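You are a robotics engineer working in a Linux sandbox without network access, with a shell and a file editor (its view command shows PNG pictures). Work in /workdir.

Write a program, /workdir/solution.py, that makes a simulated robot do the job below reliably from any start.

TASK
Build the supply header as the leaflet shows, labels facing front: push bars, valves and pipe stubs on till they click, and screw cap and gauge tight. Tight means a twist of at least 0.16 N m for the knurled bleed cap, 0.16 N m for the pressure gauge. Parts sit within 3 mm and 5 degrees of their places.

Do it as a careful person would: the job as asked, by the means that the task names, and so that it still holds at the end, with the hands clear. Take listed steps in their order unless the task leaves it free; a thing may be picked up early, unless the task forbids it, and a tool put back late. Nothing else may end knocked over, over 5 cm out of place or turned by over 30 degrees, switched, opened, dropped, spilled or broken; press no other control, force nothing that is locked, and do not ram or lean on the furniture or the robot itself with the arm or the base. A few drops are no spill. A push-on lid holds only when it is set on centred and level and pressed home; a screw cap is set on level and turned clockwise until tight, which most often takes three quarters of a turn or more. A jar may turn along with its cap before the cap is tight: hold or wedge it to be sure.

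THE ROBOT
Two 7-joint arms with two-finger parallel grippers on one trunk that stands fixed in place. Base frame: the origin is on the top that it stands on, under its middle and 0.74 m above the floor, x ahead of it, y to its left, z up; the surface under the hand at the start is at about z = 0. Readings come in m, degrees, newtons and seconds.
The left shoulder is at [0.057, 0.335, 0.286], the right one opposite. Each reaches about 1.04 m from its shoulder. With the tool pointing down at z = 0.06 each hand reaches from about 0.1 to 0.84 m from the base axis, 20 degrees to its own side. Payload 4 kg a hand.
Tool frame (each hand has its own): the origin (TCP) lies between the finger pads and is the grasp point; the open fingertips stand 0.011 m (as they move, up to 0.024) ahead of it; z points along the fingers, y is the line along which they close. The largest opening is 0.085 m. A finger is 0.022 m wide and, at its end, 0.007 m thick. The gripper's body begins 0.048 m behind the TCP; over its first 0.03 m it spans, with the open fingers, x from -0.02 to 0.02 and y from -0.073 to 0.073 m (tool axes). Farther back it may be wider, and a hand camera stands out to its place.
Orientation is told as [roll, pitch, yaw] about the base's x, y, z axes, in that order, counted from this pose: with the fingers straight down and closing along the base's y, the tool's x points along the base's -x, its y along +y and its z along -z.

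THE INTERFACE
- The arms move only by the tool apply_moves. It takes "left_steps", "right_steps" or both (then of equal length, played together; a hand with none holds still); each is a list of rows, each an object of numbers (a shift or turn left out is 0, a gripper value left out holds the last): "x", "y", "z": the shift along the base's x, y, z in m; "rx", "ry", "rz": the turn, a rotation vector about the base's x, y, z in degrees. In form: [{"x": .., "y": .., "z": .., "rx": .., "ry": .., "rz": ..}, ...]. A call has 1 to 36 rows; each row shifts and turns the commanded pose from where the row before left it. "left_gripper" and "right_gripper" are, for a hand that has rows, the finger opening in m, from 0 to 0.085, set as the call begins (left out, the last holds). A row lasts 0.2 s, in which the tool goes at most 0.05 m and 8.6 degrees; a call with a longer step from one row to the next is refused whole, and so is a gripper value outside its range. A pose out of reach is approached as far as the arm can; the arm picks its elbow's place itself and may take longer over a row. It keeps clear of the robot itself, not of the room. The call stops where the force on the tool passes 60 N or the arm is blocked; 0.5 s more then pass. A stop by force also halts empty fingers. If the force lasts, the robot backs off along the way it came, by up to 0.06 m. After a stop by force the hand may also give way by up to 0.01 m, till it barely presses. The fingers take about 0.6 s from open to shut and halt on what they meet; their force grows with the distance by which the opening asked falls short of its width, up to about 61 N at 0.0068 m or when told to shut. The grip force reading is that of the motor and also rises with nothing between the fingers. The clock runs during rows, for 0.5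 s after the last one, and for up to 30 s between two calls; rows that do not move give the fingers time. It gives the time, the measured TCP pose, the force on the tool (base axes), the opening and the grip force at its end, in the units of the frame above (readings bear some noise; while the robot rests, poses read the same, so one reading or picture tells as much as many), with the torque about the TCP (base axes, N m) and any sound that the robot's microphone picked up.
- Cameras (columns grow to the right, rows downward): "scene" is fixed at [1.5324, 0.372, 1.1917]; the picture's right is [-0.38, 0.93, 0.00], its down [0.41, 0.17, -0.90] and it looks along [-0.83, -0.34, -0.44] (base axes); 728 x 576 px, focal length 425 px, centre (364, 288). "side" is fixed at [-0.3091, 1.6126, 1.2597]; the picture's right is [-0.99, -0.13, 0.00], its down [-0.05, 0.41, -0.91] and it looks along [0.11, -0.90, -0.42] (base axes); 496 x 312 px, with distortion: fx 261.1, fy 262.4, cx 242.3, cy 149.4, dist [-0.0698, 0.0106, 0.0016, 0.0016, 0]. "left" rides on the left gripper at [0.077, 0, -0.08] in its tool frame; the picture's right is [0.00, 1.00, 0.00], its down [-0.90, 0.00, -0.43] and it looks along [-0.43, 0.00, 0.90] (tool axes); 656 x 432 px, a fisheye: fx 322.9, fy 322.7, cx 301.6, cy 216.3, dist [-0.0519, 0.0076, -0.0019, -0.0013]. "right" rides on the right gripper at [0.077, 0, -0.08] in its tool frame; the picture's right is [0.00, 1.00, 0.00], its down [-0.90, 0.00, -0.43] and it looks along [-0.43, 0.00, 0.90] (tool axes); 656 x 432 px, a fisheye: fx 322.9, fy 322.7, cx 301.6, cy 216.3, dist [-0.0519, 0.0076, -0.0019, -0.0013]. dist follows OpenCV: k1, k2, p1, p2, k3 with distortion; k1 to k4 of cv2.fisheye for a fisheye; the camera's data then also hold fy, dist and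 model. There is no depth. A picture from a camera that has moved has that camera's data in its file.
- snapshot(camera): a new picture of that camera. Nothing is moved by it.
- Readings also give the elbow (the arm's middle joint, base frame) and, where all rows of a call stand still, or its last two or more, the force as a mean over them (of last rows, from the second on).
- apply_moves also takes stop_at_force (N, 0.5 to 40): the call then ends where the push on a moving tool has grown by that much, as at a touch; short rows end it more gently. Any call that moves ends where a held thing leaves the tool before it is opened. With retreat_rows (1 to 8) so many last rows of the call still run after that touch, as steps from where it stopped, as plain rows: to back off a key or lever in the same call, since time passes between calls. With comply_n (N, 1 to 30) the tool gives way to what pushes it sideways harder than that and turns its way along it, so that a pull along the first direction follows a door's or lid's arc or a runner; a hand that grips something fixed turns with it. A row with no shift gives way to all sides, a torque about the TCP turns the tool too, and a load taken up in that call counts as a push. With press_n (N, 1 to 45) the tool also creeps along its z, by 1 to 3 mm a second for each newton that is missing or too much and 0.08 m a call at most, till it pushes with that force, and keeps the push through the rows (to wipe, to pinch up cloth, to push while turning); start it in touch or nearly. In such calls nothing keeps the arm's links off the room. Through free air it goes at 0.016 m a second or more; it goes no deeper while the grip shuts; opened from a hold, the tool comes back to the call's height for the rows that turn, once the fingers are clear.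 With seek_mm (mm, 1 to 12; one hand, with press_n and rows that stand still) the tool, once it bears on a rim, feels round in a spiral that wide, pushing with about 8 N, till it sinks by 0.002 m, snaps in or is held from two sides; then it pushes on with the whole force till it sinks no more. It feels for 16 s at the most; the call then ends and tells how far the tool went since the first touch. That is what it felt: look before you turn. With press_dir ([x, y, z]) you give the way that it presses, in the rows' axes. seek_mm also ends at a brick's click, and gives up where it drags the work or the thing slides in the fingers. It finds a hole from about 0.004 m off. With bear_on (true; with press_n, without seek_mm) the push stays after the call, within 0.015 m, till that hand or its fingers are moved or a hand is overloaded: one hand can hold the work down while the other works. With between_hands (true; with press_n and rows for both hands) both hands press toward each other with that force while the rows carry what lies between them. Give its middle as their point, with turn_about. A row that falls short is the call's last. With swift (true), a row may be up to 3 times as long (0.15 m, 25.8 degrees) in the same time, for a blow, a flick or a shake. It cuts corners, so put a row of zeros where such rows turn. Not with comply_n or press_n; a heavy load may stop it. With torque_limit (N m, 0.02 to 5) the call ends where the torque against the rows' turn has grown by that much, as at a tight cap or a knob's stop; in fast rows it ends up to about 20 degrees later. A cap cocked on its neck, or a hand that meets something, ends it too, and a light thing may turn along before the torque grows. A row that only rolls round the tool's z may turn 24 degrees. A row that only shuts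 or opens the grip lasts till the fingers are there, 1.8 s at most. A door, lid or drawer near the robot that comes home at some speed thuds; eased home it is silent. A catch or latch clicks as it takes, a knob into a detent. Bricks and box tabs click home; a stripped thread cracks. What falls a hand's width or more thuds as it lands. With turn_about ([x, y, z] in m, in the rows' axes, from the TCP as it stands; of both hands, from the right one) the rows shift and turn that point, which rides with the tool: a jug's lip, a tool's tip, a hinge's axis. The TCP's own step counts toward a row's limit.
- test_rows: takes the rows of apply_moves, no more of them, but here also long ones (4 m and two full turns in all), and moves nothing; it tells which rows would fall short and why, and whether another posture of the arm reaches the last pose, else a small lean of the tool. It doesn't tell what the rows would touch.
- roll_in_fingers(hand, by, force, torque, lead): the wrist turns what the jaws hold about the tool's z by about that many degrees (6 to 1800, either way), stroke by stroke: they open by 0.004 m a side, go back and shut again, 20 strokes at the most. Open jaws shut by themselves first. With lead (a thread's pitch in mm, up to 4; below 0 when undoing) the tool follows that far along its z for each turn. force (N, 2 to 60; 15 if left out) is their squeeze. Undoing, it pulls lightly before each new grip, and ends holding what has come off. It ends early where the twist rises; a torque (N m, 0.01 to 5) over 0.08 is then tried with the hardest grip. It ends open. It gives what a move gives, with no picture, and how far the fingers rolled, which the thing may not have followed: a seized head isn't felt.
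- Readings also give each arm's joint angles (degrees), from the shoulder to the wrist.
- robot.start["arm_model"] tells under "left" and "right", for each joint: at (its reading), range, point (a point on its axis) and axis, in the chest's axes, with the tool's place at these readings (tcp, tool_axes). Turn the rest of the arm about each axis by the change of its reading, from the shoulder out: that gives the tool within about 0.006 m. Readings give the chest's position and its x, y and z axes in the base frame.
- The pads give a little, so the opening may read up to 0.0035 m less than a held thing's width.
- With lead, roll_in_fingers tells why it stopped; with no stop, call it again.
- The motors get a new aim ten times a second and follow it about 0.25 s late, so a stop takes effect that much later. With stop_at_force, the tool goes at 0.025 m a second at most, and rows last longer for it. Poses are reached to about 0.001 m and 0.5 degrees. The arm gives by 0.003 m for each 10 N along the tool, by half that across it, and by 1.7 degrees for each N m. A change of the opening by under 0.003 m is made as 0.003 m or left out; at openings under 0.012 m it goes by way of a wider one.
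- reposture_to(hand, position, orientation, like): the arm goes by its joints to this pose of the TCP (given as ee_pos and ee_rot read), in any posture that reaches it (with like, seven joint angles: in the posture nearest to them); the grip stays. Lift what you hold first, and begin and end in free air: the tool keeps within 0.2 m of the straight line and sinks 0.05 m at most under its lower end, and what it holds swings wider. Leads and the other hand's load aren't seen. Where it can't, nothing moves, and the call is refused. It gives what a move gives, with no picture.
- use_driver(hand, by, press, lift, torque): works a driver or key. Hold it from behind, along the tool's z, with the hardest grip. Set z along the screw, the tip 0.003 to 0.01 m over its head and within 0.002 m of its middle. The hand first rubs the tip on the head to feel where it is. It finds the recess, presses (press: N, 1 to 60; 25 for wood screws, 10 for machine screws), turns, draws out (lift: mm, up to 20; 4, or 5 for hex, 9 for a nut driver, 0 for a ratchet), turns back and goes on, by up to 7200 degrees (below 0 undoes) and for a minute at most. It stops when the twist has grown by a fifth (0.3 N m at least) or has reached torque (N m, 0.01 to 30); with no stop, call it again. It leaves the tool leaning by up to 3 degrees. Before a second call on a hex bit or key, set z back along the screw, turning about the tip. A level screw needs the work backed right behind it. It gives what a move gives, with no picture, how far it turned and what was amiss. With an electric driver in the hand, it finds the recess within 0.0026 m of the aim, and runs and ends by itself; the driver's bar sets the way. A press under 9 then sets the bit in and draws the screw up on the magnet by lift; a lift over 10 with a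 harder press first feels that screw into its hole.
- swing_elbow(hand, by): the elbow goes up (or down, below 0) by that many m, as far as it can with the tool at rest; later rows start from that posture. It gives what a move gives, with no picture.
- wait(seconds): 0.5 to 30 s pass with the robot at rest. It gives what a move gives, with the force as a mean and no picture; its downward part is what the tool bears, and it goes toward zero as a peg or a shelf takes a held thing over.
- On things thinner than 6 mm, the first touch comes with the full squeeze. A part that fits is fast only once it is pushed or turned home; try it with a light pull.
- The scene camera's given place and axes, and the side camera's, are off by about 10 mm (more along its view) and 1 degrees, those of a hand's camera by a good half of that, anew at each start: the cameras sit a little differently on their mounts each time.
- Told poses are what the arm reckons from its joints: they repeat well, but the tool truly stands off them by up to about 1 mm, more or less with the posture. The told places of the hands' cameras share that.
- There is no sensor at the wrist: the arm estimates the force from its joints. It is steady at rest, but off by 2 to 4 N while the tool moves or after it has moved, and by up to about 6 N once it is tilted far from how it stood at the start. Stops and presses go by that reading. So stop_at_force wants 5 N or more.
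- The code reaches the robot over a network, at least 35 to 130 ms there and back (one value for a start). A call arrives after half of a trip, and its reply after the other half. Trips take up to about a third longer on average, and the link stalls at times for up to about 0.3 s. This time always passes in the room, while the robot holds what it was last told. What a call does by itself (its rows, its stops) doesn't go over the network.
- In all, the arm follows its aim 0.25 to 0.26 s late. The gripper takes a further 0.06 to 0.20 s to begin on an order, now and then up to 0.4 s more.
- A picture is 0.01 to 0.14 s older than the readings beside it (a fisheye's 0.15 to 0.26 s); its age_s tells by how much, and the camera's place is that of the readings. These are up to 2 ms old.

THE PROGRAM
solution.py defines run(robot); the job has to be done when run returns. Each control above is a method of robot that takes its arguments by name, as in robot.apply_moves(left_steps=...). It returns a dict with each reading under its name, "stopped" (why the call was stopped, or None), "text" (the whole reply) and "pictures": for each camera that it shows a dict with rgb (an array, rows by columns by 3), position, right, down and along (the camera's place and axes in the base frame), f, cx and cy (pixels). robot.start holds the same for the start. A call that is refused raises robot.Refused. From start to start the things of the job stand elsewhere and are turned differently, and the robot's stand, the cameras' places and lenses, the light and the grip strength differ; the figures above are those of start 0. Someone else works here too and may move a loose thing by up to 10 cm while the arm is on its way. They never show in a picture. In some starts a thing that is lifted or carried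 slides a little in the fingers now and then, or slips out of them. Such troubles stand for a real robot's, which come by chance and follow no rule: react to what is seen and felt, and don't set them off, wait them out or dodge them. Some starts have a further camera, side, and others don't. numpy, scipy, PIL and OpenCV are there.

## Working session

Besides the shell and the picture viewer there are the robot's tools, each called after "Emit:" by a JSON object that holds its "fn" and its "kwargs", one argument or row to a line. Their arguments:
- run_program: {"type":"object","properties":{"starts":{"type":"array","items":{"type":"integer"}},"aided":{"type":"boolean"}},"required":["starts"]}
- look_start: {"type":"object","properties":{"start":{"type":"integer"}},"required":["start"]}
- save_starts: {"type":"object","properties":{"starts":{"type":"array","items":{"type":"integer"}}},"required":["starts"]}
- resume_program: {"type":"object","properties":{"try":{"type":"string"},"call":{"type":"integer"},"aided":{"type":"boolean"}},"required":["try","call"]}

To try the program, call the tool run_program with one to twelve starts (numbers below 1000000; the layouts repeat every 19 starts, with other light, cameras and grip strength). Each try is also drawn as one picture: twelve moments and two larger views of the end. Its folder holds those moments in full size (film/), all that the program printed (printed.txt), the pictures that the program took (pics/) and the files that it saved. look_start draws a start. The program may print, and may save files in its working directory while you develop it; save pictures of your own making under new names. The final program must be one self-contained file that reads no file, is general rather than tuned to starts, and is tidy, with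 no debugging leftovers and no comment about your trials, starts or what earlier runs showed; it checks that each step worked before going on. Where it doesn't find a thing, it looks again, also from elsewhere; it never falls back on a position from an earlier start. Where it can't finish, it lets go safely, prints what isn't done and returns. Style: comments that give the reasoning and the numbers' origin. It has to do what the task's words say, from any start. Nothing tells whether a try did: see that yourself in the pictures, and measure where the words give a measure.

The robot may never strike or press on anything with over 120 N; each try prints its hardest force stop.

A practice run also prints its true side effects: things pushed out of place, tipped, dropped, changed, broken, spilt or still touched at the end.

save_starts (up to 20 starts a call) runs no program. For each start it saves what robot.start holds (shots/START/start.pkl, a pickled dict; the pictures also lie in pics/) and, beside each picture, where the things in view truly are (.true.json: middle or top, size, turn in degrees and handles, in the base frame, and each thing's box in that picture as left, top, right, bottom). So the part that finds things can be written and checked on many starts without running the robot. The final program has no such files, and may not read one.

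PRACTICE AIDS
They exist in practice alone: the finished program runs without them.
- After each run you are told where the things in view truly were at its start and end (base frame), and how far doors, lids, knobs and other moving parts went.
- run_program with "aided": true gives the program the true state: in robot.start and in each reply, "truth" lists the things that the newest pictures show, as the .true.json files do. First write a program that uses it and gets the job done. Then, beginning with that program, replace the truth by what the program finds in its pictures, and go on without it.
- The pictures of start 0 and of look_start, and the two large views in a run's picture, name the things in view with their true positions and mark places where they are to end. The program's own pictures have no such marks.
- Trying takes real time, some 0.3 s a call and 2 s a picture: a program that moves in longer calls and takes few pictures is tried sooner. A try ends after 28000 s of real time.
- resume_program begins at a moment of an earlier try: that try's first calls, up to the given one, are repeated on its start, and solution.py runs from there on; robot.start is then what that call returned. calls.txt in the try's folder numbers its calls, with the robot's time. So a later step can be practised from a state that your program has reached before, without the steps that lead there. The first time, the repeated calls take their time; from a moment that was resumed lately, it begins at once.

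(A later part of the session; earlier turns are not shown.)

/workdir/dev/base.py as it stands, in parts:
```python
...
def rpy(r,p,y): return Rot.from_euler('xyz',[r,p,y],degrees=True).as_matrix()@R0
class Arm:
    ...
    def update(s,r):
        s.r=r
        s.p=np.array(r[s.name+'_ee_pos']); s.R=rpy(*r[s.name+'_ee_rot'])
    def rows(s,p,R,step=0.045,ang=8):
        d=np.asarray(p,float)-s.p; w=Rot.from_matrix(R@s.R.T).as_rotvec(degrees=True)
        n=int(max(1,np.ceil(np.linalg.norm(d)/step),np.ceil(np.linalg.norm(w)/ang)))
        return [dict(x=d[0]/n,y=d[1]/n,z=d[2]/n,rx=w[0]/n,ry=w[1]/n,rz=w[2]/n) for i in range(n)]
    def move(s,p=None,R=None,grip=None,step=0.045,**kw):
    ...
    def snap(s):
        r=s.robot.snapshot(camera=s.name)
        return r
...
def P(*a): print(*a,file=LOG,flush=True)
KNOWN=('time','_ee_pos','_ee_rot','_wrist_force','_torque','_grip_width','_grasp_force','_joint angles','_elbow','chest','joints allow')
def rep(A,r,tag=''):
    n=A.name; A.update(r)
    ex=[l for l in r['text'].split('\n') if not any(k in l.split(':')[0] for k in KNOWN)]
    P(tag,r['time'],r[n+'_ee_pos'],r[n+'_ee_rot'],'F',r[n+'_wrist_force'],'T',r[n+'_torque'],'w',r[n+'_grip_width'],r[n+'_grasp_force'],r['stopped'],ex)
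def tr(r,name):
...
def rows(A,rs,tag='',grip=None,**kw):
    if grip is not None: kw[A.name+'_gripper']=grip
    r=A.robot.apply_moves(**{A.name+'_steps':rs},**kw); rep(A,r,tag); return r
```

```bash
cd /workdir; cut -c1-330 runs/007_start0/log.txt
```

```text
right [0.35, -0.45, 0.3] (0, 0, 0) t 5.2 [ 0.349 -0.45   0.3  ] [0.3, -0.2, 0.0] [-91.5, 24.0, -92.6, 104.5, 24.3, 77.6, 173.2] [0.0429, -0.495, 0.6727] []
left [0.4, 0.55, 0.2] (0, 0, 0) t 6.3 [0.399 0.55  0.199] [0.1, 0.1, -0.1] [-21.9, 19.8, 14.9, 104.0, -5.9, 56.9, -140.8] [0.1922, 0.389, 0.681] []
left [0.35, 0.45, 0.2] (0, 0, 0) t 7.5 [0.35  0.449 0.201] [0.2, -0.1, -0.1] [-10.9, 8.5, 13.1, 119.2, -2.3, 52.4, -154.6] [0.121, 0.3469, 0.702] []
left [0.35, 0.33, 0.2] (0, 0, 0) t 9.3 [0.351 0.331 0.199] [-0.2, -0.1, 0.1] [20.6, 5.8, 23.2, 123.1, -3.2, 51.5, -175.6] [0.1039, 0.3199, 0.7042] []
left [0.35, 0.2, 0.2] (0, 0, 0) t 11.4 [0.35  0.199 0.2  ] [-0.1, -0.1, 0.1] [83.9, 19.5, 76.6, 119.9, -22.8, 57.5, -175.5] [0.0861, 0.1849, 0.68] []
left [0.35, 0.1, 0.2] (0, 0, 0) t 13.3 [0.35  0.101 0.2  ] [-0.1, 0.4, 0.1] [92.3, 35.1, 83.0, 111.2, -37.8, 69.3, -175.2] [0.0609, 0.083, 0.6261] []
left [0.35, 0.0, 0.2] (0, 0, 0) t 14.5 [0.35 0.   0.2 ] [0.5, -0.3, 0.0] [96.2, 56.0, 95.7, 98.8, -55.1, 89.4, -175.7] [0.034, -0.0219, 0.516] []
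left [0.35, 0.33, 0.2] (0, 0, 0) t 17.6 [0.352 0.329 0.201] [-0.6, 0.0, -0.1] [67.8, 34.6, 101.3, 123.8, -37.1, 69.0, -128.6] [0.1639, 0.1089, 0.6288] []
left [0.35, 0.33, 0.2] (0, 0, 45) t 19.4 [0.349 0.33  0.2  ] [0.3, -0.1, 45.2] [64.5, 47.1, 110.1, 124.0, -44.0, 79.9, -161.9] [0.207, 0.0539, 0.568] []
left [0.35, 0.33, 0.2] (0, 0, 90) t 21.3 [0.349 0.331 0.2  ] [-0.5, 0.2, 89.8] [44.8, 77.8, 135.4, 124.3, -51.0, 117.4, -175.6] [0.364, 0.051, 0.37] []
left [0.35, 0.33, 0.2] (0, 0, 0) t 24.2 [0.351 0.329 0.2  ] [0.0, 0.2, 0.2] [60.6, 54.8, 115.2, 123.7, -47.5, 88.3, -109.7] [0.243, 0.035, 0.5231] []
left [0.35, 0.33, 0.2] (0, 0, -90) t 27.2 [0.35  0.328 0.2  ] [0.5, -0.2, -90.3] [69.8, 31.3, 99.8, 124.6, -34.8, 65.4, -42.1] [0.1491, 0.124, 0.642] []
left [0.35, 0.33, 0.2] (0, 0, -180) t 30.1 [0.35 0.33 0.2 ] [0.0, 0.1, -180.0] [63.6, 11.4, 74.5, 124.1, -13.7, 53.5, 18.8] [0.1089, 0.255, 0.697] []
left [0.35, 0.33, 0.2] (0, 0, -90) t 33.1 [0.35 0.33 0.2 ] [-0.1, 0.2, -90.0] [69.0, 32.2, 99.5, 124.0, -34.7, 66.4, -42.3] [0.154, 0.12, 0.6388] []
left [0.35, 0.33, 0.2] (0, 0, 0) t 36.1 [0.35 0.33 0.2 ] [-0.2, -0.3, 0.2] [60.5, 55.0, 116.0, 124.2, -47.8, 88.6, -108.7] [0.2439, 0.0339, 0.522] []
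left [0.22, 0.33, 0.15] (0, 15, 0) t 37.4 [0.219 0.33  0.15 ] [0.0, 14.8, 0.1] [60.7, 57.2, 114.3, 138.3, -36.3, 82.5, -101.1] [0.247, 0.0259, 0.509] []
left [0.22, 0.25, 0.15] (0, 15, 0) t 38.4 [0.22 0.25 0.15] [0.6, 15.5, 0.0] [75.8, 64.8, 116.6, 135.5, -39.7, 94.7, -114.1] [0.168, -0.0379, 0.4598] []
left [0.22, 0.45, 0.15] (0, 15, 0) t 40.0 [0.22  0.451 0.15 ] [-0.8, 14.6, -0.2] [33.8, 49.5, 103.5, 133.6, -35.8, 70.6, -86.7] [0.337, 0.1612, 0.5541] []
left [0.13, 0.5, 0.15] (0, 15, 0) t 41.1 [0.13  0.499 0.15 ] [-0.2, 14.7, -0.1] [19.2, 40.3, 105.8, 140.2, -29.1, 56.3, -71.7] [0.3259, 0.251, 0.603] []
left [0.13, 0.5, 0.15] (-20, 15, 0) t 42.3 [0.13  0.501 0.15 ] [-19.8, 15.6, -0.2] [-6.2, 43.1, 85.9, 128.1, -26.8, 71.8, -70.6] [0.349, 0.373, 0.5893] []
left [0.35, 0.33, 0.25] (0, 0, 0) t 45.0 [0.35  0.332 0.25 ] [0.2, 0.0, 0.1] [59.6, 55.8, 123.7, 117.7, -44.0, 98.1, -107.8] [0.2509, 0.0348, 0.518] []
RP left [0.35, 0.2, 0.25] (0, 0, 0) t 59.0 [0.35  0.201 0.25 ] [0.0, 0.3, 0.1] [24.6, 5.5, 1.0, 112.1, -0.2, 62.7, 156.4] [0.0991, 0.318, 0.7049]
left [0.35, 0.33, 0.2] (0, 0, 0) t 61.6 [0.35  0.329 0.2  ] [0.2, -0.2, 0.1] [-26.0, 7.4, -28.7, 121.8, 4.7, 51.7, 174.5] [0.103, 0.358, 0.704] []
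left [0.35, 0.45, 0.2] (0, 0, 0) t 63.2 [0.35  0.45  0.201] [-0.5, -0.1, -0.2] [-77.4, 22.3, -69.9, 117.2, 24.5, 57.2, 175.4] [0.084, 0.4828, 0.677] []
left [0.35, 0.6, 0.2] (0, 0, 0) t 64.7 [0.35  0.6   0.199] [0.0, 0.0, -0.1] [-90.6, 45.9, -82.7, 103.7, 47.4, 75.4, 175.8] [0.0462, 0.6269, 0.5829] []
left [0.15, 0.6, 0.2] (0, 0, 0) t 66.2 [0.149 0.599 0.2  ] [0.3, -0.3, -0.1] [-125.0, 62.7, -114.3, 122.1, 54.5, 93.5, 175.8] [-0.165, 0.626, 0.4841] []
RP left [0.15, 0.7, 0.3] (0, 0, 0) t 80.9 [0.15 0.7  0.3 ] [-0.2, 0.2, 0.1] [-69.8, 10.9, 8.1, 95.8, -1.5, 73.7, -102.0] [0.0831, 0.4069, 0.6992]
right [0.35, -0.2, 0.2] (0, 0, 0) t 82.9 [ 0.35 -0.2   0.2 ] [-0.4, 0.3, -0.1] [-28.0, 22.4, -67.6, 116.4, 24.8, 57.8, 127.8] [0.1919, -0.411, 0.6772] []
right [0.35, 0.1, 0.2] (0, 0, 0) t 85.6 [0.351 0.099 0.201] [0.1, 0.0, 0.2] [28.5, 43.1, -51.5, 79.5, 33.9, 73.3, 98.3] [0.3131, -0.201, 0.5958] []
right [0.25, 0.3, 0.2] (0, 0, 0) t 87.2 [0.25  0.299 0.198] [-0.3, -0.2, -0.4] [62.0, 60.1, -43.7, 37.3, 37.1, 91.2, 92.8] [0.237, -0.0129, 0.499] []
right [0.25, 0.3, 0.2] (0, 0, 90) t 91.4 [0.249 0.302 0.2  ] [0.4, 0.1, 90.0] [58.1, 70.3, -84.5, 35.7, 73.6, 102.8, 175.3] [0.2778, -0.002, 0.4341] []
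right [0.25, 0.3, 0.2] (0, 0, 0) t 94.5 [0.25 0.3  0.2 ] [0.0, 0.0, 0.0] [57.7, 68.9, -80.4, 36.9, 69.7, 101.2, 85.3] [0.2779, -0.0059, 0.443] []
right [0.25, 0.3, 0.2] (0, 0, -90) t 98.2 [0.25 0.3  0.2 ] [-0.2, -0.1, -89.7] [58.1, 67.0, -73.1, 36.5, 62.9, 99.0, -2.9] [0.2721, -0.0089, 0.456] []
right [0.25, 0.48, 0.17] (25, 0, 0) t 101.2 [0.251 0.479 0.169] [25.4, -0.1, 0.2] [66.0, 75.9, -77.2, 20.8, 71.5, 73.4, 93.8] [0.235, 0.0369, 0.3948] []
right [0.15, 0.1, 0.17] (0, 0, 0) t 102.6 [0.22  0.368 0.17 ] [17.8, 0.1, 0.0] [52.0, 69.6, -80.0, 55.1, 72.5, 76.6, 73.6] [0.3099, -0.028, 0.4379] ['row 3 (row 3: the arm would meet the other arm; short by 0.015 m and 1.0 degrees)']
right [0.11, -0.1, 0.17] (0, 0, 0) t 103.4 [0.221 0.368 0.17 ] [17.7, 0.2, 0.0] [52.1, 69.7, -80.0, 54.8, 72.5, 76.8, 73.8] [0.3101, -0.027, 0.4379] ['row 1 (row 1: the arm would meet the other arm; short by 0.044 m and 2.0 degrees)']
right [0.11, -0.2, 0.17] (0, 0, 0) t 104.2 [0.221 0.368 0.17 ] [17.7, 0.2, 0.0] [52.0, 69.7, -80.0, 54.8, 72.5, 76.8, 73.8] [0.3101, -0.027, 0.4379] ['row 1 (row 1: the arm would meet the other arm; short by 0.045 m and 1.0 degrees)']
right [0.11, -0.2, 0.17] (0, 15, 0) t 104.9 [0.221 0.368 0.17 ] [17.7, 0.2, 0.0] [52.0, 69.6, -80.0, 54.8, 72.5, 76.8, 73.8] [0.3101, -0.027, 0.4379] ['row 1 (row 1: the arm would meet the other arm; short by 0.045 m and 2.0 degrees)']
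right [0.3, -0.3, 0.25] (0, 0, 0) t 109.5 [ 0.301 -0.298  0.25 ] [0.1, 0.0, 0.1] [-47.2, 60.5, -126.0, 121.2, 45.7, 100.4, 92.0] [0.2961, -0.607, 0.4982] []
```

```bash
cd /workdir; python3 - <<'E'
s=open('dev/base.py').read()
s=s.replace("KNOWN=('time',","KNOWN=('mean force','time',")
s+='''
def fine(A,p,R,n=2):
    for i in range(n):
        rs=A.rows(p,R)+[{}]
        r=A.robot.apply_moves(**{A.name+'_steps':rs}); A.update(r)
    return r
def rp(A,p,rot,like=None):
    r=A.robot.reposture_to(hand=A.name,position=list(p),orientation=list(rot),**({'like':like} if like else {})); A.update(r)
def pick(A,p,R,op=0.05,up=0.1):
    p=np.array(p); A.move(p+[0,0,up],R,grip=op); A.move(p+[0,0,.01],R); rep(A,fine(A,p,R),'at')
    rows(A,[{}]*2,'grip',grip=0.0); A.move(p+[0,0,up],R)
def truth(A,name,near=None):
    r=A.snap()
    for t in r.get('truth',[]):
        if name in t['name'] and (near is None or np.linalg.norm(np.array(t['centre'][:2])-near[:2])<.025): P('   ',t['name'],t['centre'],t['yaw'],t['tilt'])
def parkL(L): L.move([L.p[0],L.p[1],0.3]); rp(L,[.1,.92,.38],(0,0,0),[-85,40,0,60,0,80,-95])
def parkR(R): R.move([R.p[0],R.p[1],0.3]); rp(R,[.3,-.4,.35],(0,0,-90),[-15,10,0,100,0,70,105])
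'''
open('dev/base.py','w').write(s)
E
cat dev/base.py > solution.py; cat >> solution.py <<'E'
def run(robot):
    L=Arm(robot,'left'); R=Arm(robot,'right')
    parkR(R)
    def bar(A,c,yaw,tgt,ty):
        pick(A,[c[0],c[1],.028],rpy(0,0,yaw),up=.08)
        A.move([tgt[0],tgt[1],0.11],rpy(0,0,ty))
        rep(A,fine(A,[tgt[0],tgt[1],0.075],rpy(0,0,ty)),'above')
        rows(A,[dict(z=-0.01)]*3,'touch',stop_at_force=8)
        rows(A,[{}]*6,'press',press_n=40)
        rows(A,[{}]*3,'after')
        rows(A,[{}]*2,'open',grip=0.045)
        A.move(A.p+[0,0,0.1]); truth(A,'bar')
    bar(L,(0.414,0.428),-94,(0.307,0.2997),-90)
    parkL(L)
    R.move([.42,.1,.25],rpy(0,0,-90))
    bar(R,(0.425,0.166),-81,(0.222,0.2997),-90)
    def screw(A,c,z,tgt,z1,name,op):
        Q=rpy(0,0,-90)
        pick(A,[c[0],c[1],z],Q,op=op,up=.11)
        A.move([tgt[0],tgt[1],0.15],Q)
        rep(A,fine(A,[tgt[0],tgt[1],z1],Q),'above'); truth(A,name)
        rows(A,[dict(z=-0.005)]*5,'touch',stop_at_force=6); truth(A,name)
        rows(A,[{}]*3,'press',press_n=6); truth(A,name)
        for i in range(5):
            r=robot.roll_in_fingers(hand=A.name,by=180,force=20,torque=0.25,lead=1.5); rep(A,r,'roll'); truth(A,name)
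        A.move(A.p+[0,0,0.1],grip=op)
    screw(R,(0.349,0.123),.026,(0.307,0.2997-.083),.098,'cap',.05)
    screw(R,(0.307,-0.03),.039,(0.222,0.2997-.083),.112,'gauge',.065)
E
```

```text
(no output)
```

Emit:
{"fn": "run_program", "kwargs": {
  "starts": [0],
  "aided": true
}}

```text
start 0: the program ran to its end; ended at 177 s after 85 calls; force stops 0; side effects: none; picture: runs/008_start0/film.png
truly, at the start (base frame, m): hot header bar middle [0.414, 0.428, 0.025], turned -94.0 degrees; cold header bar middle [0.425, 0.166, 0.025], turned -81.0 degrees; knurled bleed cap middle [0.349, 0.123, 0.009], turned -80.0 degrees; pressure gauge middle [0.307, -0.03, 0.018], turned 30.0 degrees; red valve middle [0.345, 0.481, 0.027], turned -78.0 degrees; red valve middle [0.352, 0.55, 0.027], turned -85.0 degrees; red valve middle [0.328, 0.61, 0.027], turned -88.0 degrees; red pipe stub middle [0.146, 0.166, 0.041], turned -53.0 degrees; red pipe stub middle [0.176, 0.125, 0.041], turned -53.0 degrees; red pipe stub middle [0.206, 0.085, 0.041], turned -53.0 degrees; blue valve middle [0.141, 0.509, 0.027], turned -106.0 degrees; blue valve middle [0.232, 0.488, 0.027], turned -83.0 degrees; blue valve middle [0.13, 0.562, 0.012], turned -79.0 degrees; blue pipe stub middle [0.106, 0.136, 0.041], turned -53.0 degrees; blue pipe stub middle [0.136, 0.096, 0.041], turned -53.0 degrees; blue pipe stub middle [0.166, 0.055, 0.041], turned -53.0 degrees
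truly, at the end (base frame, m): hot header bar middle [0.307, 0.3, 0.049], turned -90.0 degrees; cold header bar middle [0.223, 0.3, 0.049], turned -90.0 degrees; knurled bleed cap middle [0.307, 0.217, 0.066], turned 103.0 degrees; pressure gauge middle [0.307, -0.03, 0.018], turned 30.0 degrees; red valve middle [0.345, 0.481, 0.027], turned -78.0 degrees; red valve middle [0.352, 0.55, 0.027], turned -85.0 degrees; red valve middle [0.328, 0.61, 0.027], turned -88.0 degrees; red pipe stub middle [0.146, 0.166, 0.041], turned -53.0 degrees; red pipe stub middle [0.176, 0.125, 0.041], turned -53.0 degrees; red pipe stub middle [0.206, 0.085, 0.041], turned -53.0 degrees; blue valve middle [0.141, 0.509, 0.027], turned -106.0 degrees; blue valve middle [0.232, 0.488, 0.027], turned -83.0 degrees; blue valve middle [0.13, 0.562, 0.012], turned -79.0 degrees; blue pipe stub middle [0.106, 0.136, 0.041], turned -53.0 degrees; blue pipe stub middle [0.136, 0.096, 0.041], turned -53.0 degrees; blue pipe stub middle [0.166, 0.055, 0.041], turned -53.0 degrees
```

```bash
cd /workdir; cut -c1-400 runs/008_start0/log.txt
```

```text
at 10.8 [0.4141, 0.4276, 0.0282] [0.2, 0.0, -94.1] F [-2.8, 1.2, 0.4] T [-0.12, -0.59, -0.12] w 0.0504 0.0 None []
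grip 12.1 [0.4141, 0.4275, 0.0282] [0.1, 0.0, -94.1] F [-2.4, -0.8, 6.8] T [-0.56, -0.31, -0.22] w 0.026 60.9 None []
above 16.5 [0.3077, 0.2998, 0.0746] [0.1, -0.2, -89.8] F [-2.6, -1.1, -4.7] T [0.01, -0.32, -0.19] w 0.026 60.8 None []
touch 18.3 [0.3069, 0.3001, 0.0535] [0.0, 0.0, -89.9] F [-1.3, 0.0, -2.9] T [-0.13, -0.22, -0.16] w 0.026 61.2 stopped in row 3 (left hand): the force on the tool changed by as much as was asked; the commanded pose now lies on the row's line, as far along as the tool got ["stopped in row 3 (left hand): the force on the tool changed by as much as was asked; the commanded pose now lies on the row's 
press 20.1 [0.3067, 0.2997, 0.0524] [0.0, -0.1, -90.0] F [-8.7, -1.3, 35.7] T [0.18, -0.13, 0.03] w 0.026 61.0 None ['heard: snap']
after 21.2 [0.3067, 0.2998, 0.0524] [0.0, -0.2, -90.0] F [-9.2, -0.4, 35.7] T [-0.26, -0.37, -0.06] w 0.026 61.1 None []
open 22.8 [0.3066, 0.2998, 0.0523] [0.0, -0.2, -90.0] F [-1.2, 0.2, 0.0] T [-0.08, -0.31, -0.19] w 0.0452 0.0 None []
    hot header bar [0.307, 0.3, 0.049] -90.0 0
    cold header bar [0.425, 0.166, 0.025] -81.0 0
at 39.0 [0.4256, 0.1662, 0.0276] [0.2, 0.1, -80.8] F [-1.0, -0.9, -1.2] T [0.09, -0.25, -0.09] w 0.05 0.0 None []
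grip 40.9 [0.4254, 0.1662, 0.0276] [0.2, 0.1, -80.8] F [-0.8, -1.1, -1.1] T [0.44, -0.16, -0.1] w 0.026 60.2 None []
above 45.8 [0.2222, 0.2995, 0.0757] [0.2, 0.1, -90.2] F [-1.6, -1.5, -4.5] T [0.16, -0.22, -0.08] w 0.026 60.1 None []
touch 47.6 [0.2229, 0.3, 0.0533] [0.1, 0.0, -90.1] F [1.7, 0.5, -2.1] T [0.02, -0.09, 0.16] w 0.026 60.0 stopped in row 3 (right hand): the force on the tool changed by as much as was asked; the commanded pose now lies on the row's line, as far along as the tool got ["stopped in row 3 (right hand): the force on the tool changed by as much as was asked; the commanded pose now lies on the row's line
press 49.4 [0.2229, 0.2996, 0.0519] [0.2, 0.1, -90.2] F [-0.9, -16.3, 35.8] T [-0.41, 0.17, 0.11] w 0.026 60.3 None ['heard: snap']
after 50.8 [0.2229, 0.2996, 0.0519] [0.2, 0.1, -90.2] F [-1.0, -16.6, 36.5] T [-0.49, 0.22, 0.04] w 0.026 60.5 None []
open 52.8 [0.2229, 0.2996, 0.052] [0.2, 0.1, -90.2] F [0.1, -0.6, 1.8] T [0.18, -0.02, -0.02] w 0.0452 0.0 None []
    hot header bar [0.307, 0.3, 0.049] -90.0 0
    cold header bar [0.223, 0.3, 0.049] -90.0 0
at 60.2 [0.3497, 0.1226, 0.0266] [0.0, 0.4, -89.8] F [-1.7, -0.7, -0.6] T [0.18, -0.33, -0.08] w 0.0504 0.2 None []
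grip 61.5 [0.3497, 0.1225, 0.0263] [0.0, 0.4, -89.8] F [-1.8, -1.0, -0.7] T [0.21, -0.36, -0.08] w 0.0276 61.0 None []
above 66.0 [0.3078, 0.2172, 0.0983] [0.2, 0.2, -89.9] F [0.3, -0.1, -0.9] T [0.14, -0.04, -0.08] w 0.0276 60.7 None []
    knurled bleed cap [0.308, 0.217, 0.081] -80.0 0
touch 67.4 [0.3067, 0.2169, 0.0872] [0.1, 0.2, -89.9] F [-0.1, -1.2, 0.6] T [0.17, 0.05, -0.02] w 0.0276 60.9 stopped in row 4 (right hand): the force on the tool changed by as much as was asked; the commanded pose now lies on the row's line, as far along as the tool got ["stopped in row 4 (right hand): the force on the tool changed by as much as was asked; the commanded pose now lies on the row's
    knurled bleed cap [0.307, 0.217, 0.07] -79.0 0
press 68.6 [0.3067, 0.2169, 0.0871] [0.1, 0.2, -89.9] F [-2.0, -4.1, 5.7] T [0.13, 0.06, -0.04] w 0.0276 61.2 None []
    knurled bleed cap [0.307, 0.217, 0.07] -79.0 0
roll 78.1 [0.3079, 0.2169, 0.0835] [-0.1, 0.0, 89.9] F [-0.3, -0.2, -1.2] T [0.1, -0.19, 0.02] w 0.0412 0.1 None ['fingers rolled: 180.0', 'strokes: 2']
    knurled bleed cap [0.307, 0.217, 0.069] 101.0 0
roll 96.4 [0.307, 0.2168, 0.083] [0.1, 0.0, 89.8] F [-0.6, -0.2, -0.9] T [0.09, -0.14, 0.11] w 0.0412 0.0 None ['fingers rolled: 180.0', 'strokes: 2']
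    knurled bleed cap [0.307, 0.217, 0.068] -78.0 0
roll 114.6 [0.307, 0.2163, 0.0827] [0.2, 0.0, 89.9] F [0.5, -0.1, -1.1] T [0.1, -0.04, -0.09] w 0.0412 0.0 None ['fingers rolled: 180.0', 'strokes: 2']
    knurled bleed cap [0.307, 0.217, 0.067] 102.0 0
roll 132.8 [0.307, 0.2172, 0.0828] [0.3, -0.1, 89.9] F [0.5, 0.1, -0.5] T [0.06, -0.04, -0.07] w 0.0412 0.2 None ['fingers rolled: 180.0', 'strokes: 2']
    knurled bleed cap [0.307, 0.217, 0.066] -77.0 0
roll 151.1 [0.3067, 0.2165, 0.0821] [0.2, -0.3, 89.8] F [-0.4, -0.5, -0.4] T [0.05, -0.05, -0.01] w 0.0412 0.1 None ['fingers rolled: 180.0', 'strokes: 2']
    knurled bleed cap [0.307, 0.217, 0.066] 103.0 0
at 157.8 [0.3062, 0.0989, 0.1647] [0.5, 0.0, 6.5] F [-0.7, 0.2, -0.2] T [0.01, -0.15, 0.0] w 0.0652 0.1 None ['right hand out of reach, approached as far as the arm can: row 1 (row 1: joint 6, 7 at its end (1 is at the shoulder); short by 0.013 m and 7.0 degrees)']
grip 159.3 [0.3062, 0.0988, 0.1648] [0.5, 0.0, 6.5] F [-0.5, 0.1, -0.1] T [-0.02, -0.11, 0.02] w 0.0 44.1 None []
above 162.4 [0.3037, 0.0954, 0.165] [0.6, 0.0, 6.0] F [1.0, 0.5, 0.0] T [-0.01, 0.04, -0.08] w 0.0 44.0 None ['right hand out of reach, approached as far as the arm can: row 1 (row 1: joint 6, 7 at its end (1 is at the shoulder); short by 0.012 m and 7.0 degrees)']
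    pressure gauge [0.307, -0.03, 0.018] 30.0 0
touch 164.0 [0.3035, 0.0961, 0.1401] [0.5, 0.1, 6.0] F [-1.1, -1.5, 0.0] T [0.27, -0.14, -0.01] w 0.0 44.1 None []
    pressure gauge [0.307, -0.03, 0.018] 30.0 0
press 165.2 [0.3037, 0.0958, 0.1326] [0.5, 0.0, 6.0] F [-0.6, -1.1, -0.4] T [0.14, -0.14, 0.06] w 0.0 44.2 None []
    pressure gauge [0.307, -0.03, 0.018] 30.0 0
roll 167.3 [0.3038, 0.0959, 0.1328] [0.5, 0.0, 6.0] F [-0.5, -1.1, -0.4] T [0.14, -0.13, 0.06] w 0.0 44.0 the jaws are shut, and hold nothing ['fingers rolled: 0.0', 'strokes: 0', 'stopped: the jaws are shut, and hold nothing']
    pressure gauge [0.307, -0.03, 0.018] 30.0 0
roll 169.5 [0.3038, 0.0959, 0.1328] [0.5, 0.0, 6.0] F [-0.6, -1.1, -0.4] T [0.14, -0.13, 0.06] w 0.0 43.9 the jaws are shut, and hold nothing ['fingers rolled: 0.0', 'strokes: 0', 'stopped: the jaws are shut, and hold nothing']
    pressure gauge [0.307, -0.03, 0.018] 30.0 0
roll 171.6 [0.3038, 0.0959, 0.1328] [0.5, 0.0, 6.0] F [-0.5, -1.1, -0.4] T [0.14, -0.12, 0.06] w 0.0 44.3 the jaws are shut, and hold nothing ['fingers rolled: 0.0', 'strokes: 0', 'stopped: the jaws are shut, and hold nothing']
    pressure gauge [0.307, -0.03, 0.018] 30.0 0
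roll 173.7 [0.3038, 0.0959, 0.1328] [0.5, 0.0, 6.0] F [-0.5, -1.1, -0.4] T [0.14, -0.12, 0.06] w 0.0 43.9 the jaws are shut, and hold nothing ['fingers rolled: 0.0', 'strokes: 0', 'stopped: the jaws are shut, and hold nothing']
    pressure gauge [0.307, -0.03, 0.018] 30.0 0
roll 175.8 [0.3038, 0.0959, 0.1328] [0.5, 0.0, 6.0] F [-0.6, -1.1, -0.4] T [0.14, -0.13, 0.06] w 0.0 43.9 the jaws are shut, and hold nothing ['fingers rolled: 0.0', 'strokes: 0', 'stopped: the jaws are shut, and hold nothing']
    pressure gauge [0.307, -0.03, 0.018] 30.0 0
```

```bash
cd /workdir; grep -n "roll" runs/008_start0/calls.txt | head -5
python3 - <<'E'
s=open('dev/base.py').read()
s=s.replace("r['stopped'],ex)","[e[:int(__import__('os').environ.get('N',130))] for e in ex])")
open('dev/base.py','w').write(s)
E
cat dev/base.py > solution.py; cat >> solution.py <<'E'
def run(robot):
    L=Arm(robot,'left'); R=Arm(robot,'right'); A=R
    for i in range(4):
        r=robot.roll_in_fingers(hand=A.name,by=360,force=20,torque=0.25,lead=1.7); rep(A,r,'roll'); truth(A,'cap'); P(r['text'][-400:] if r['stopped'] else '')
        if r['stopped']: break
    A.move(A.p+[0,0,0.15],grip=.06)
    rp(R,[.32,0,.22],(0,0,0),[50,15,0,100,0,70,130])
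    def screw(A,c,z,tgt,z1,name,op):
        Q=rpy(0,0,-90)
        pick(A,[c[0],c[1],z],Q,op=op,up=.13)
        A.move([tgt[0],tgt[1],0.16],Q)
        rep(A,fine(A,[tgt[0],tgt[1],z1],Q),'above'); truth(A,name)
        rows(A,[dict(z=-0.005)]*5,'touch',stop_at_force=6); truth(A,name)
        rows(A,[{}]*3,'press',press_n=6); truth(A,name)
        for i in range(3):
            r=robot.roll_in_fingers(hand=A.name,by=1800,force=20,torque=0.25,lead=1.7); rep(A,r,'roll'); truth(A,name)
            if r['stopped']: break
        A.move(A.p+[0,0,0.15],grip=op)
    screw(R,(0.307,-0.03),.039,(0.2228+.0015,0.2997-.083),.112,'gauge',.065)
    rp(R,[.32,0,.25],(0,0,0),[50,15,0,100,0,70,130])
    parkR(R)
    rp(L,[.33,.55,.25],(0,0,0),[-20,10,20,100,0,70,-140])
    for (c,yaw),y,off in zip([((.345,.481),-78),((.352,.55),-85),((.328,.61),-88)],(-.029,.029,.087),(0,.0015,.003)):
        pick(L,[c[0],c[1],.045],rpy(0,0,yaw+90),op=.045,up=.11)
        Q=rpy(0,0,0); t=np.array([.3072+off,.2997+y,.16])
        L.move(t,Q); t[2]=.125
        rep(L,fine(L,t,Q),'above'); truth(L,'red valve',t)
        rows(L,[dict(z=-0.005)]*7,'touch',stop_at_force=8); truth(L,'red valve',t)
        rows(L,[{}]*6,'press',press_n=20); truth(L,'red valve',t)
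        r=rows(L,[{}]*6,'seek',press_n=35,seek_mm=4); truth(L,'red valve',t)
        rows(L,[{}]*2,'open',grip=0.04)
        L.move(L.p+[0,0,0.06]); truth(L,'red valve',t)
E
```

```text
50:50 78.1 s roll_in_fingers
52:52 96.4 s roll_in_fingers
54:54 114.6 s roll_in_fingers
56:56 132.8 s roll_in_fingers
58:58 151.1 s roll_in_fingers
```

Emit:
{"fn": "resume_program", "kwargs": {
  "try": "008_start0",
  "call": 58,
  "aided": true
}}

```text
start 0: the program ran to its end; ended at 416 s after 84 calls; force stops 0; side effects: none; picture: runs/009_start0/film.png
truly, at the start (base frame, m): hot header bar middle [0.414, 0.428, 0.025], turned -94.0 degrees; cold header bar middle [0.425, 0.166, 0.025], turned -81.0 degrees; knurled bleed cap middle [0.349, 0.123, 0.009], turned -80.0 degrees; pressure gauge middle [0.307, -0.03, 0.018], turned 30.0 degrees; red valve middle [0.345, 0.481, 0.027], turned -78.0 degrees; red valve middle [0.352, 0.55, 0.027], turned -85.0 degrees; red valve middle [0.328, 0.61, 0.027], turned -88.0 degrees; red pipe stub middle [0.146, 0.166, 0.041], turned -53.0 degrees; red pipe stub middle [0.176, 0.125, 0.041], turned -53.0 degrees; red pipe stub middle [0.206, 0.085, 0.041], turned -53.0 degrees; blue valve middle [0.141, 0.509, 0.027], turned -106.0 degrees; blue valve middle [0.232, 0.488, 0.027], turned -83.0 degrees; blue valve middle [0.13, 0.562, 0.012], turned -79.0 degrees; blue pipe stub middle [0.106, 0.136, 0.041], turned -53.0 degrees; blue pipe stub middle [0.136, 0.096, 0.041], turned -53.0 degrees; blue pipe stub middle [0.166, 0.055, 0.041], turned -53.0 degrees
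truly, at the end (base frame, m): hot header bar middle [0.307, 0.3, 0.049], turned -90.0 degrees; cold header bar middle [0.223, 0.3, 0.049], turned -90.0 degrees; knurled bleed cap middle [0.307, 0.217, 0.065], turned -75.0 degrees; pressure gauge middle [0.223, 0.217, 0.073], turned -9.0 degrees; red valve middle [0.302, 0.271, 0.083], turned -90.0 degrees; red valve middle [0.302, 0.328, 0.082], turned -90.0 degrees; red valve middle [0.451, 0.508, 0.012], turned -108.0 degrees; red pipe stub middle [0.146, 0.166, 0.041], turned -53.0 degrees; red pipe stub middle [0.176, 0.125, 0.041], turned -53.0 degrees; red pipe stub middle [0.206, 0.085, 0.041], turned -53.0 degrees; blue valve middle [0.141, 0.509, 0.027], turned -106.0 degrees; blue valve middle [0.232, 0.488, 0.027], turned -83.0 degrees; blue valve middle [0.13, 0.562, 0.012], turned -79.0 degrees; blue pipe stub middle [0.106, 0.136, 0.041], turned -53.0 degrees; blue pipe stub middle [0.136, 0.096, 0.041], turned -53.0 degrees; blue pipe stub middle [0.166, 0.055, 0.041], turned -53.0 degrees
```

```bash
cd /workdir; d=$(ls -d runs/* | tail -1); echo $d; cut -c1-420 $d/log.txt
```

```text
runs/009_start0
roll 177.0 [0.3066, 0.217, 0.0814] [-0.3, -0.7, 150.8] F [-0.1, -1.1, -0.5] T [0.28, -0.11, 0.0] w 0.0408 0.1 ['fingers rolled: 171.0', 'strokes: 3', 'stopped: the twist at the wrist rose to the torque asked for']
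    knurled bleed cap [0.307, 0.217, 0.065] -75.0 0
[-0.16, -1.01, -0.44]
right_torque: [0.28, -0.11, 0.0]
right_grip_width: 0.0408
right_grasp_force: 0.1
right_joint angles: [69.7, 51.1, 9.1, 69.6, -8.9, 59.7, -88.7]
right_elbow: [0.179, -0.024, 0.549]
chest position: [0.0001, 0.0001, 0.2857]
chest axes: [[1.0, 0.0, 0.0], [0.0, 1.0, 0.0], [0.0, 0.0, 1.0]]
fingers rolled: 171.0
strokes: 3
stopped: the twist at the wrist rose to the torque asked for
at 197.6 [0.3071, -0.0295, 0.0394] [0.2, 0.0, -89.9] F [-0.9, -1.2, 0.1] T [0.25, -0.22, -0.09] w 0.0648 0.1 []
grip 199.4 [0.3072, -0.0298, 0.0394] [-0.4, 0.2, -89.9] F [-2.5, -1.0, 0.2] T [0.07, -0.36, -0.14] w 0.0416 60.7 []
above 204.6 [0.2249, 0.2165, 0.1119] [-0.3, 0.2, -90.0] F [-1.3, -2.7, -1.0] T [0.41, -0.34, -0.09] w 0.0416 60.1 []
    pressure gauge [0.225, 0.216, 0.09] 30.0 0
touch 206.0 [0.2256, 0.2171, 0.1053] [-0.3, 0.2, -90.0] F [-2.3, -1.9, 0.4] T [0.18, -0.31, -0.09] w 0.0416 60.5 ["stopped in row 4 (right hand): the force on the tool changed by as much as was asked; the commanded pose now lies on the row's lin"]
    pressure gauge [0.225, 0.216, 0.084] 30.0 0
press 207.2 [0.2255, 0.2171, 0.1053] [-0.2, 0.3, -90.0] F [-1.7, -2.9, 5.8] T [0.14, -0.32, -0.06] w 0.0416 61.1 []
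    pressure gauge [0.225, 0.216, 0.084] 30.0 0
roll 272.4 [0.2227, 0.217, 0.0968] [0.2, 0.0, 69.7] F [-1.5, -1.0, -1.6] T [0.18, -0.31, 0.02] w 0.0612 0.0 ['fingers rolled: 920.0', 'strokes: 6']
    pressure gauge [0.223, 0.217, 0.074] -170.0 0
roll 308.7 [0.2226, 0.2175, 0.0965] [0.5, -0.1, -127.5] F [-0.4, -0.6, 0.0] T [0.13, -0.15, 0.02] w 0.0612 0.0 ['fingers rolled: 193.0', 'strokes: 4', 'stopped: the twist at the wrist rose to the torque asked for']
    pressure gauge [0.223, 0.217, 0.073] -9.0 0
at 332.2 [0.3459, 0.4813, 0.0445] [0.0, -0.5, 11.7] F [-2.4, -1.4, 1.1] T [0.26, -0.37, 0.11] w 0.0452 0.1 []
grip 333.4 [0.3455, 0.4813, 0.0446] [0.4, -0.4, 11.8] F [-2.9, -1.0, -0.1] T [0.3, -0.57, 0.05] w 0.026 60.3 []
above 339.2 [0.3075, 0.2707, 0.1247] [-0.1, 0.1, 0.1] F [-2.7, 0.8, -1.2] T [0.03, -0.53, -0.06] w 0.026 60.6 []
    red valve [0.306, 0.271, 0.107] -89.0 1
touch 340.5 [0.3085, 0.2706, 0.1179] [0.0, 0.1, 0.1] F [-0.3, 1.4, 0.9] T [-0.04, -0.05, 0.25] w 0.026 60.4 ["stopped in row 3 (left hand): the force on the tool changed by as much as was asked; the commanded pose now lies on the row's line"]
    red valve [0.307, 0.271, 0.101] -89.0 1
press 342.3 [0.3087, 0.2704, 0.1178] [0.1, 0.2, 0.2] F [-2.2, 1.7, 18.1] T [0.11, 0.09, 0.26] w 0.026 60.7 []
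    red valve [0.307, 0.271, 0.101] -89.0 1
seek 349.4 [0.3027, 0.2722, 0.0993] [-2.6, -2.5, -0.2] F [-2.3, 0.0, 2.2] T [0.04, -0.21, -0.09] w 0.026 60.7 ['the left tool went since the first touch: [-0.0058, 0.0018, -0.0187]', 'heard: snap', 'stopped in row 6 (left hand): it sank and bears again, or is held from two sides; the commanded pose is now the measured one']
    red valve [0.302, 0.272, 0.083] -90.0 3
open 350.7 [0.3027, 0.2722, 0.0992] [-2.6, -2.5, -0.2] F [-2.4, 0.6, 0.7] T [-0.01, -0.23, -0.09] w 0.0396 0.0 []
    red valve [0.302, 0.272, 0.083] -90.0 3
at 357.1 [0.3525, 0.5498, 0.0454] [0.1, -0.1, 5.1] F [-1.8, 1.1, 0.6] T [-0.11, -0.17, -0.01] w 0.0448 0.1 []
grip 358.4 [0.3521, 0.5501, 0.0453] [-0.4, -0.2, 5.1] F [-4.0, 0.4, 0.0] T [-0.18, -0.49, 0.11] w 0.026 60.6 []
above 363.4 [0.3085, 0.3285, 0.1247] [0.2, -0.3, 0.3] F [-2.5, -0.3, -0.7] T [0.05, -0.18, -0.25] w 0.026 60.0 []
    red valve [0.309, 0.329, 0.106] -90.0 1
touch 364.6 [0.3088, 0.3289, 0.119] [0.2, -0.3, 0.3] F [-3.2, -1.4, 2.0] T [0.22, -0.5, -0.03] w 0.026 60.8 ["stopped in row 3 (left hand): the force on the tool changed by as much as was asked; the commanded pose now lies on the row's line"]
    red valve [0.309, 0.329, 0.101] -90.0 0
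press 366.4 [0.309, 0.3292, 0.1189] [-0.1, -0.2, 0.3] F [-5.4, 1.0, 16.3] T [-0.18, -0.3, -0.09] w 0.026 61.5 []
    red valve [0.309, 0.33, 0.101] -90.0 0
seek 376.8 [0.3017, 0.327, 0.1001] [1.0, -2.1, 0.4] F [-2.3, 1.4, 0.0] T [-0.32, -0.46, 0.11] w 0.026 60.5 ['the left tool went since the first touch: [-0.0072, -0.0024, -0.0186]', 'heard: snap', 'stopped in row 6 (left hand): it sank and bears again, or is held from two sides; the commanded pose is now the measured one']
    red valve [0.302, 0.328, 0.082] -90.0 1
open 378.2 [0.3017, 0.327, 0.1001] [1.1, -2.1, 0.4] F [-2.5, 1.5, -0.3] T [-0.26, -0.41, 0.05] w 0.04 0.0 []
    red valve [0.302, 0.328, 0.082] -90.0 1
at 386.1 [0.3285, 0.61, 0.0447] [-0.1, 0.0, 2.2] F [-2.1, 1.0, 0.0] T [-0.2, -0.29, 0.16] w 0.0448 0.1 []
grip 387.4 [0.3285, 0.6099, 0.0447] [-0.1, 0.0, 2.2] F [-2.2, 0.6, 0.5] T [-0.22, -0.34, 0.17] w 0.026 60.0 []
above 393.0 [0.3101, 0.3861, 0.1253] [0.1, -0.3, 0.2] F [-0.9, 0.8, 0.8] T [-0.05, -0.33, 0.12] w 0.026 60.8 []
    red valve [0.31, 0.386, 0.108] -90.0 1
touch 394.3 [0.31, 0.3871, 0.1179] [0.2, -0.2, 0.2] F [-4.5, 0.0, 1.9] T [0.1, -0.63, 0.18] w 0.026 60.8 ["stopped in row 3 (left hand): the force on the tool changed by as much as was asked; the commanded pose now lies on the row's line"]
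    red valve [0.31, 0.387, 0.101] -90.0 0
press 396.1 [0.3104, 0.3871, 0.1177] [0.0, -0.1, 0.2] F [-7.3, -2.6, 19.4] T [0.17, -0.6, 0.23] w 0.026 60.5 []
    red valve [0.31, 0.387, 0.101] -89.0 0
seek 413.0 [0.3113, 0.387, 0.118] [0.3, 0.0, 0.3] F [-3.9, 0.6, 6.7] T [0.2, -0.37, 0.16] w 0.026 60.4 ['the left tool went since the first touch: [0.0009, -0.0001, 0.0]']
    red valve [0.311, 0.388, 0.101] -89.0 1
open 414.6 [0.3111, 0.3869, 0.118] [0.1, 0.0, 0.4] F [-1.4, -1.4, 0.1] T [0.21, -0.33, 0.02] w 0.0396 0.0 []
```

```bash
cd /workdir; grep -n "roll\|repost" runs/009_start0/calls.txt | tail -12; 
cat dev/base.py > solution.py; cat >> solution.py <<'E'
def run(robot):
    L=Arm(robot,'left'); R=Arm(robot,'right')
    def push(A,name,t,n=16,st=.002):
        for i in range(n):
            r=rows(A,[dict(z=-st),{}],'  step')
            if 'snap' in r['text'] or r[A.name+'_wrist_force'][2]>42: break
        truth(A,name,t)
        return 'snap' in r['text']
    for (c,yaw),y,off in zip([((.345,.481),-78),((.352,.55),-85),((.328,.61),-88)],(-.029,.029,.087),((0,0),(.001,0),(0,.0018))):
        a=np.radians(yaw+90); c=np.array(c)+.0045*np.array([np.cos(a),np.sin(a)])
        pick(L,[c[0],c[1],.045],rpy(0,0,yaw+90),op=.045,up=.11)
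        Q=rpy(0,0,0); t=np.array([.307+off[0],.2997+y+off[1],.16])
        L.move(t,Q); t[2]=.122
        rep(L,fine(L,t,Q),'above'); truth(L,'red valve',t)
        if not push(L,'red valve',t,22):
            r=rows(L,[{}]*6,'seek',press_n=35,seek_mm=4); truth(L,'red valve',t)
        rows(L,[{}]*2,'open',grip=0.04)
        L.move(L.p+[0,0,0.06]); truth(L,'red valve',t)
    parkL(L)
    rp(R,[.25,.1,.25],(0,0,-90),[65,15,0,100,0,70,30])
    for c,y,lean in zip([(.146,.166),(.176,.125),(.206,.085)],(.087,.029,-.029),(20,8,0)):
        Q=rpy(lean,0,0)@Rot.from_euler('z',90,degrees=True).as_matrix()
        pick(R,[c[0],c[1],.066],Q,op=.035,up=.15)
        t=np.array([.307,.2997+y,.215]); R.move(t,Q); t[2]=.173
        rep(R,fine(R,t,Q),'above'); truth(R,'red pipe',t)
        if not push(R,'red pipe',t,24):
            r=rows(R,[{}]*6,'seek',press_n=35,seek_mm=4,press_dir=[0,0,-1]); truth(R,'red pipe',t)
        rows(R,[{}]*2,'open',grip=0.03)
        R.move(R.p+[0,0,0.06]); truth(R,'red pipe',t)
    A=R
    for name,t,op in(('cap',[.307,.2167,.083],.045),('gauge',[.2227,.2167,.096],.06)):
        t=np.array(t)
        rp(R,[t[0],t[1]-.05,.28],(0,0,-90),[65,15,0,100,0,70,30])
        A.move(t+[0,0,.15],rpy(0,0,-90),grip=op); fine(A,t,rpy(0,0,-90)); truth(A,name)
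        for tq in (.25,.35,.5,.7,1.0,1.4):
            A.move(t,rpy(0,0,-90))
            r=robot.roll_in_fingers(hand=A.name,by=40,force=20,torque=tq,lead=1.7); rep(A,r,'roll %g'%tq); truth(A,name)
            if 'crack' in r['text']: break
        A.move(A.p+[0,0,.15])
E
```

```text
50:50 78.1 s roll_in_fingers
52:52 96.4 s roll_in_fingers
54:54 114.6 s roll_in_fingers
56:56 132.8 s roll_in_fingers
58:58 151.1 s roll_in_fingers
59:59 177.0 s roll_in_fingers
62:62 191.5 s reposture_to
77:77 272.4 s roll_in_fingers
79:79 308.7 s roll_in_fingers
82:82 318.5 s reposture_to
84:84 323.6 s reposture_to
85:85 327.9 s reposture_to
```

Emit:
{"fn": "resume_program", "kwargs": {
  "try": "009_start0",
  "call": 85,
  "aided": true
}}

```text
start 0: the program ran to its end; ended at 720 s after 247 calls; force stops 0; side effects: none; picture: runs/010_start0/film.png
truly, at the start (base frame, m): hot header bar middle [0.414, 0.428, 0.025], turned -94.0 degrees; cold header bar middle [0.425, 0.166, 0.025], turned -81.0 degrees; knurled bleed cap middle [0.349, 0.123, 0.009], turned -80.0 degrees; pressure gauge middle [0.307, -0.03, 0.018], turned 30.0 degrees; red valve middle [0.345, 0.481, 0.027], turned -78.0 degrees; red valve middle [0.352, 0.55, 0.027], turned -85.0 degrees; red valve middle [0.328, 0.61, 0.027], turned -88.0 degrees; red pipe stub middle [0.146, 0.166, 0.041], turned -53.0 degrees; red pipe stub middle [0.176, 0.125, 0.041], turned -53.0 degrees; red pipe stub middle [0.206, 0.085, 0.041], turned -53.0 degrees; blue valve middle [0.141, 0.509, 0.027], turned -106.0 degrees; blue valve middle [0.232, 0.488, 0.027], turned -83.0 degrees; blue valve middle [0.13, 0.562, 0.012], turned -79.0 degrees; blue pipe stub middle [0.106, 0.136, 0.041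], turned -53.0 degrees; blue pipe stub middle [0.136, 0.096, 0.041], turned -53.0 degrees; blue pipe stub middle [0.166, 0.055, 0.041], turned -53.0 degrees
truly, at the end (base frame, m): hot header bar middle [0.307, 0.3, 0.049], turned -90.0 degrees; cold header bar middle [0.223, 0.3, 0.049], turned -90.0 degrees; knurled bleed cap middle [0.307, 0.217, 0.064], turned -80.0 degrees; pressure gauge middle [0.223, 0.217, 0.073], turned -13.0 degrees; red valve middle [0.303, 0.271, 0.082], turned -90.0 degrees; red valve middle [0.303, 0.328, 0.082], turned -93.0 degrees; red valve middle [0.303, 0.385, 0.082], turned -91.0 degrees; red pipe stub middle [0.307, 0.385, 0.125], turned -53.0 degrees; red pipe stub middle [0.308, 0.327, 0.126], turned -49.0 degrees; red pipe stub middle [0.307, 0.271, 0.125], turned -54.0 degrees; blue valve middle [0.141, 0.509, 0.027], turned -106.0 degrees; blue valve middle [0.232, 0.488, 0.027], turned -83.0 degrees; blue valve middle [0.13, 0.562, 0.012], turned -79.0 degrees; blue pipe stub middle [0.106, 0.136, 0.041], turned -53.0 degrees; blue pipe stub middle [0.136, 0.095, 0.041], turned -53.0 degrees; blue pipe stub middle [0.165, 0.055, 0.041], turned -53.0 degrees
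```

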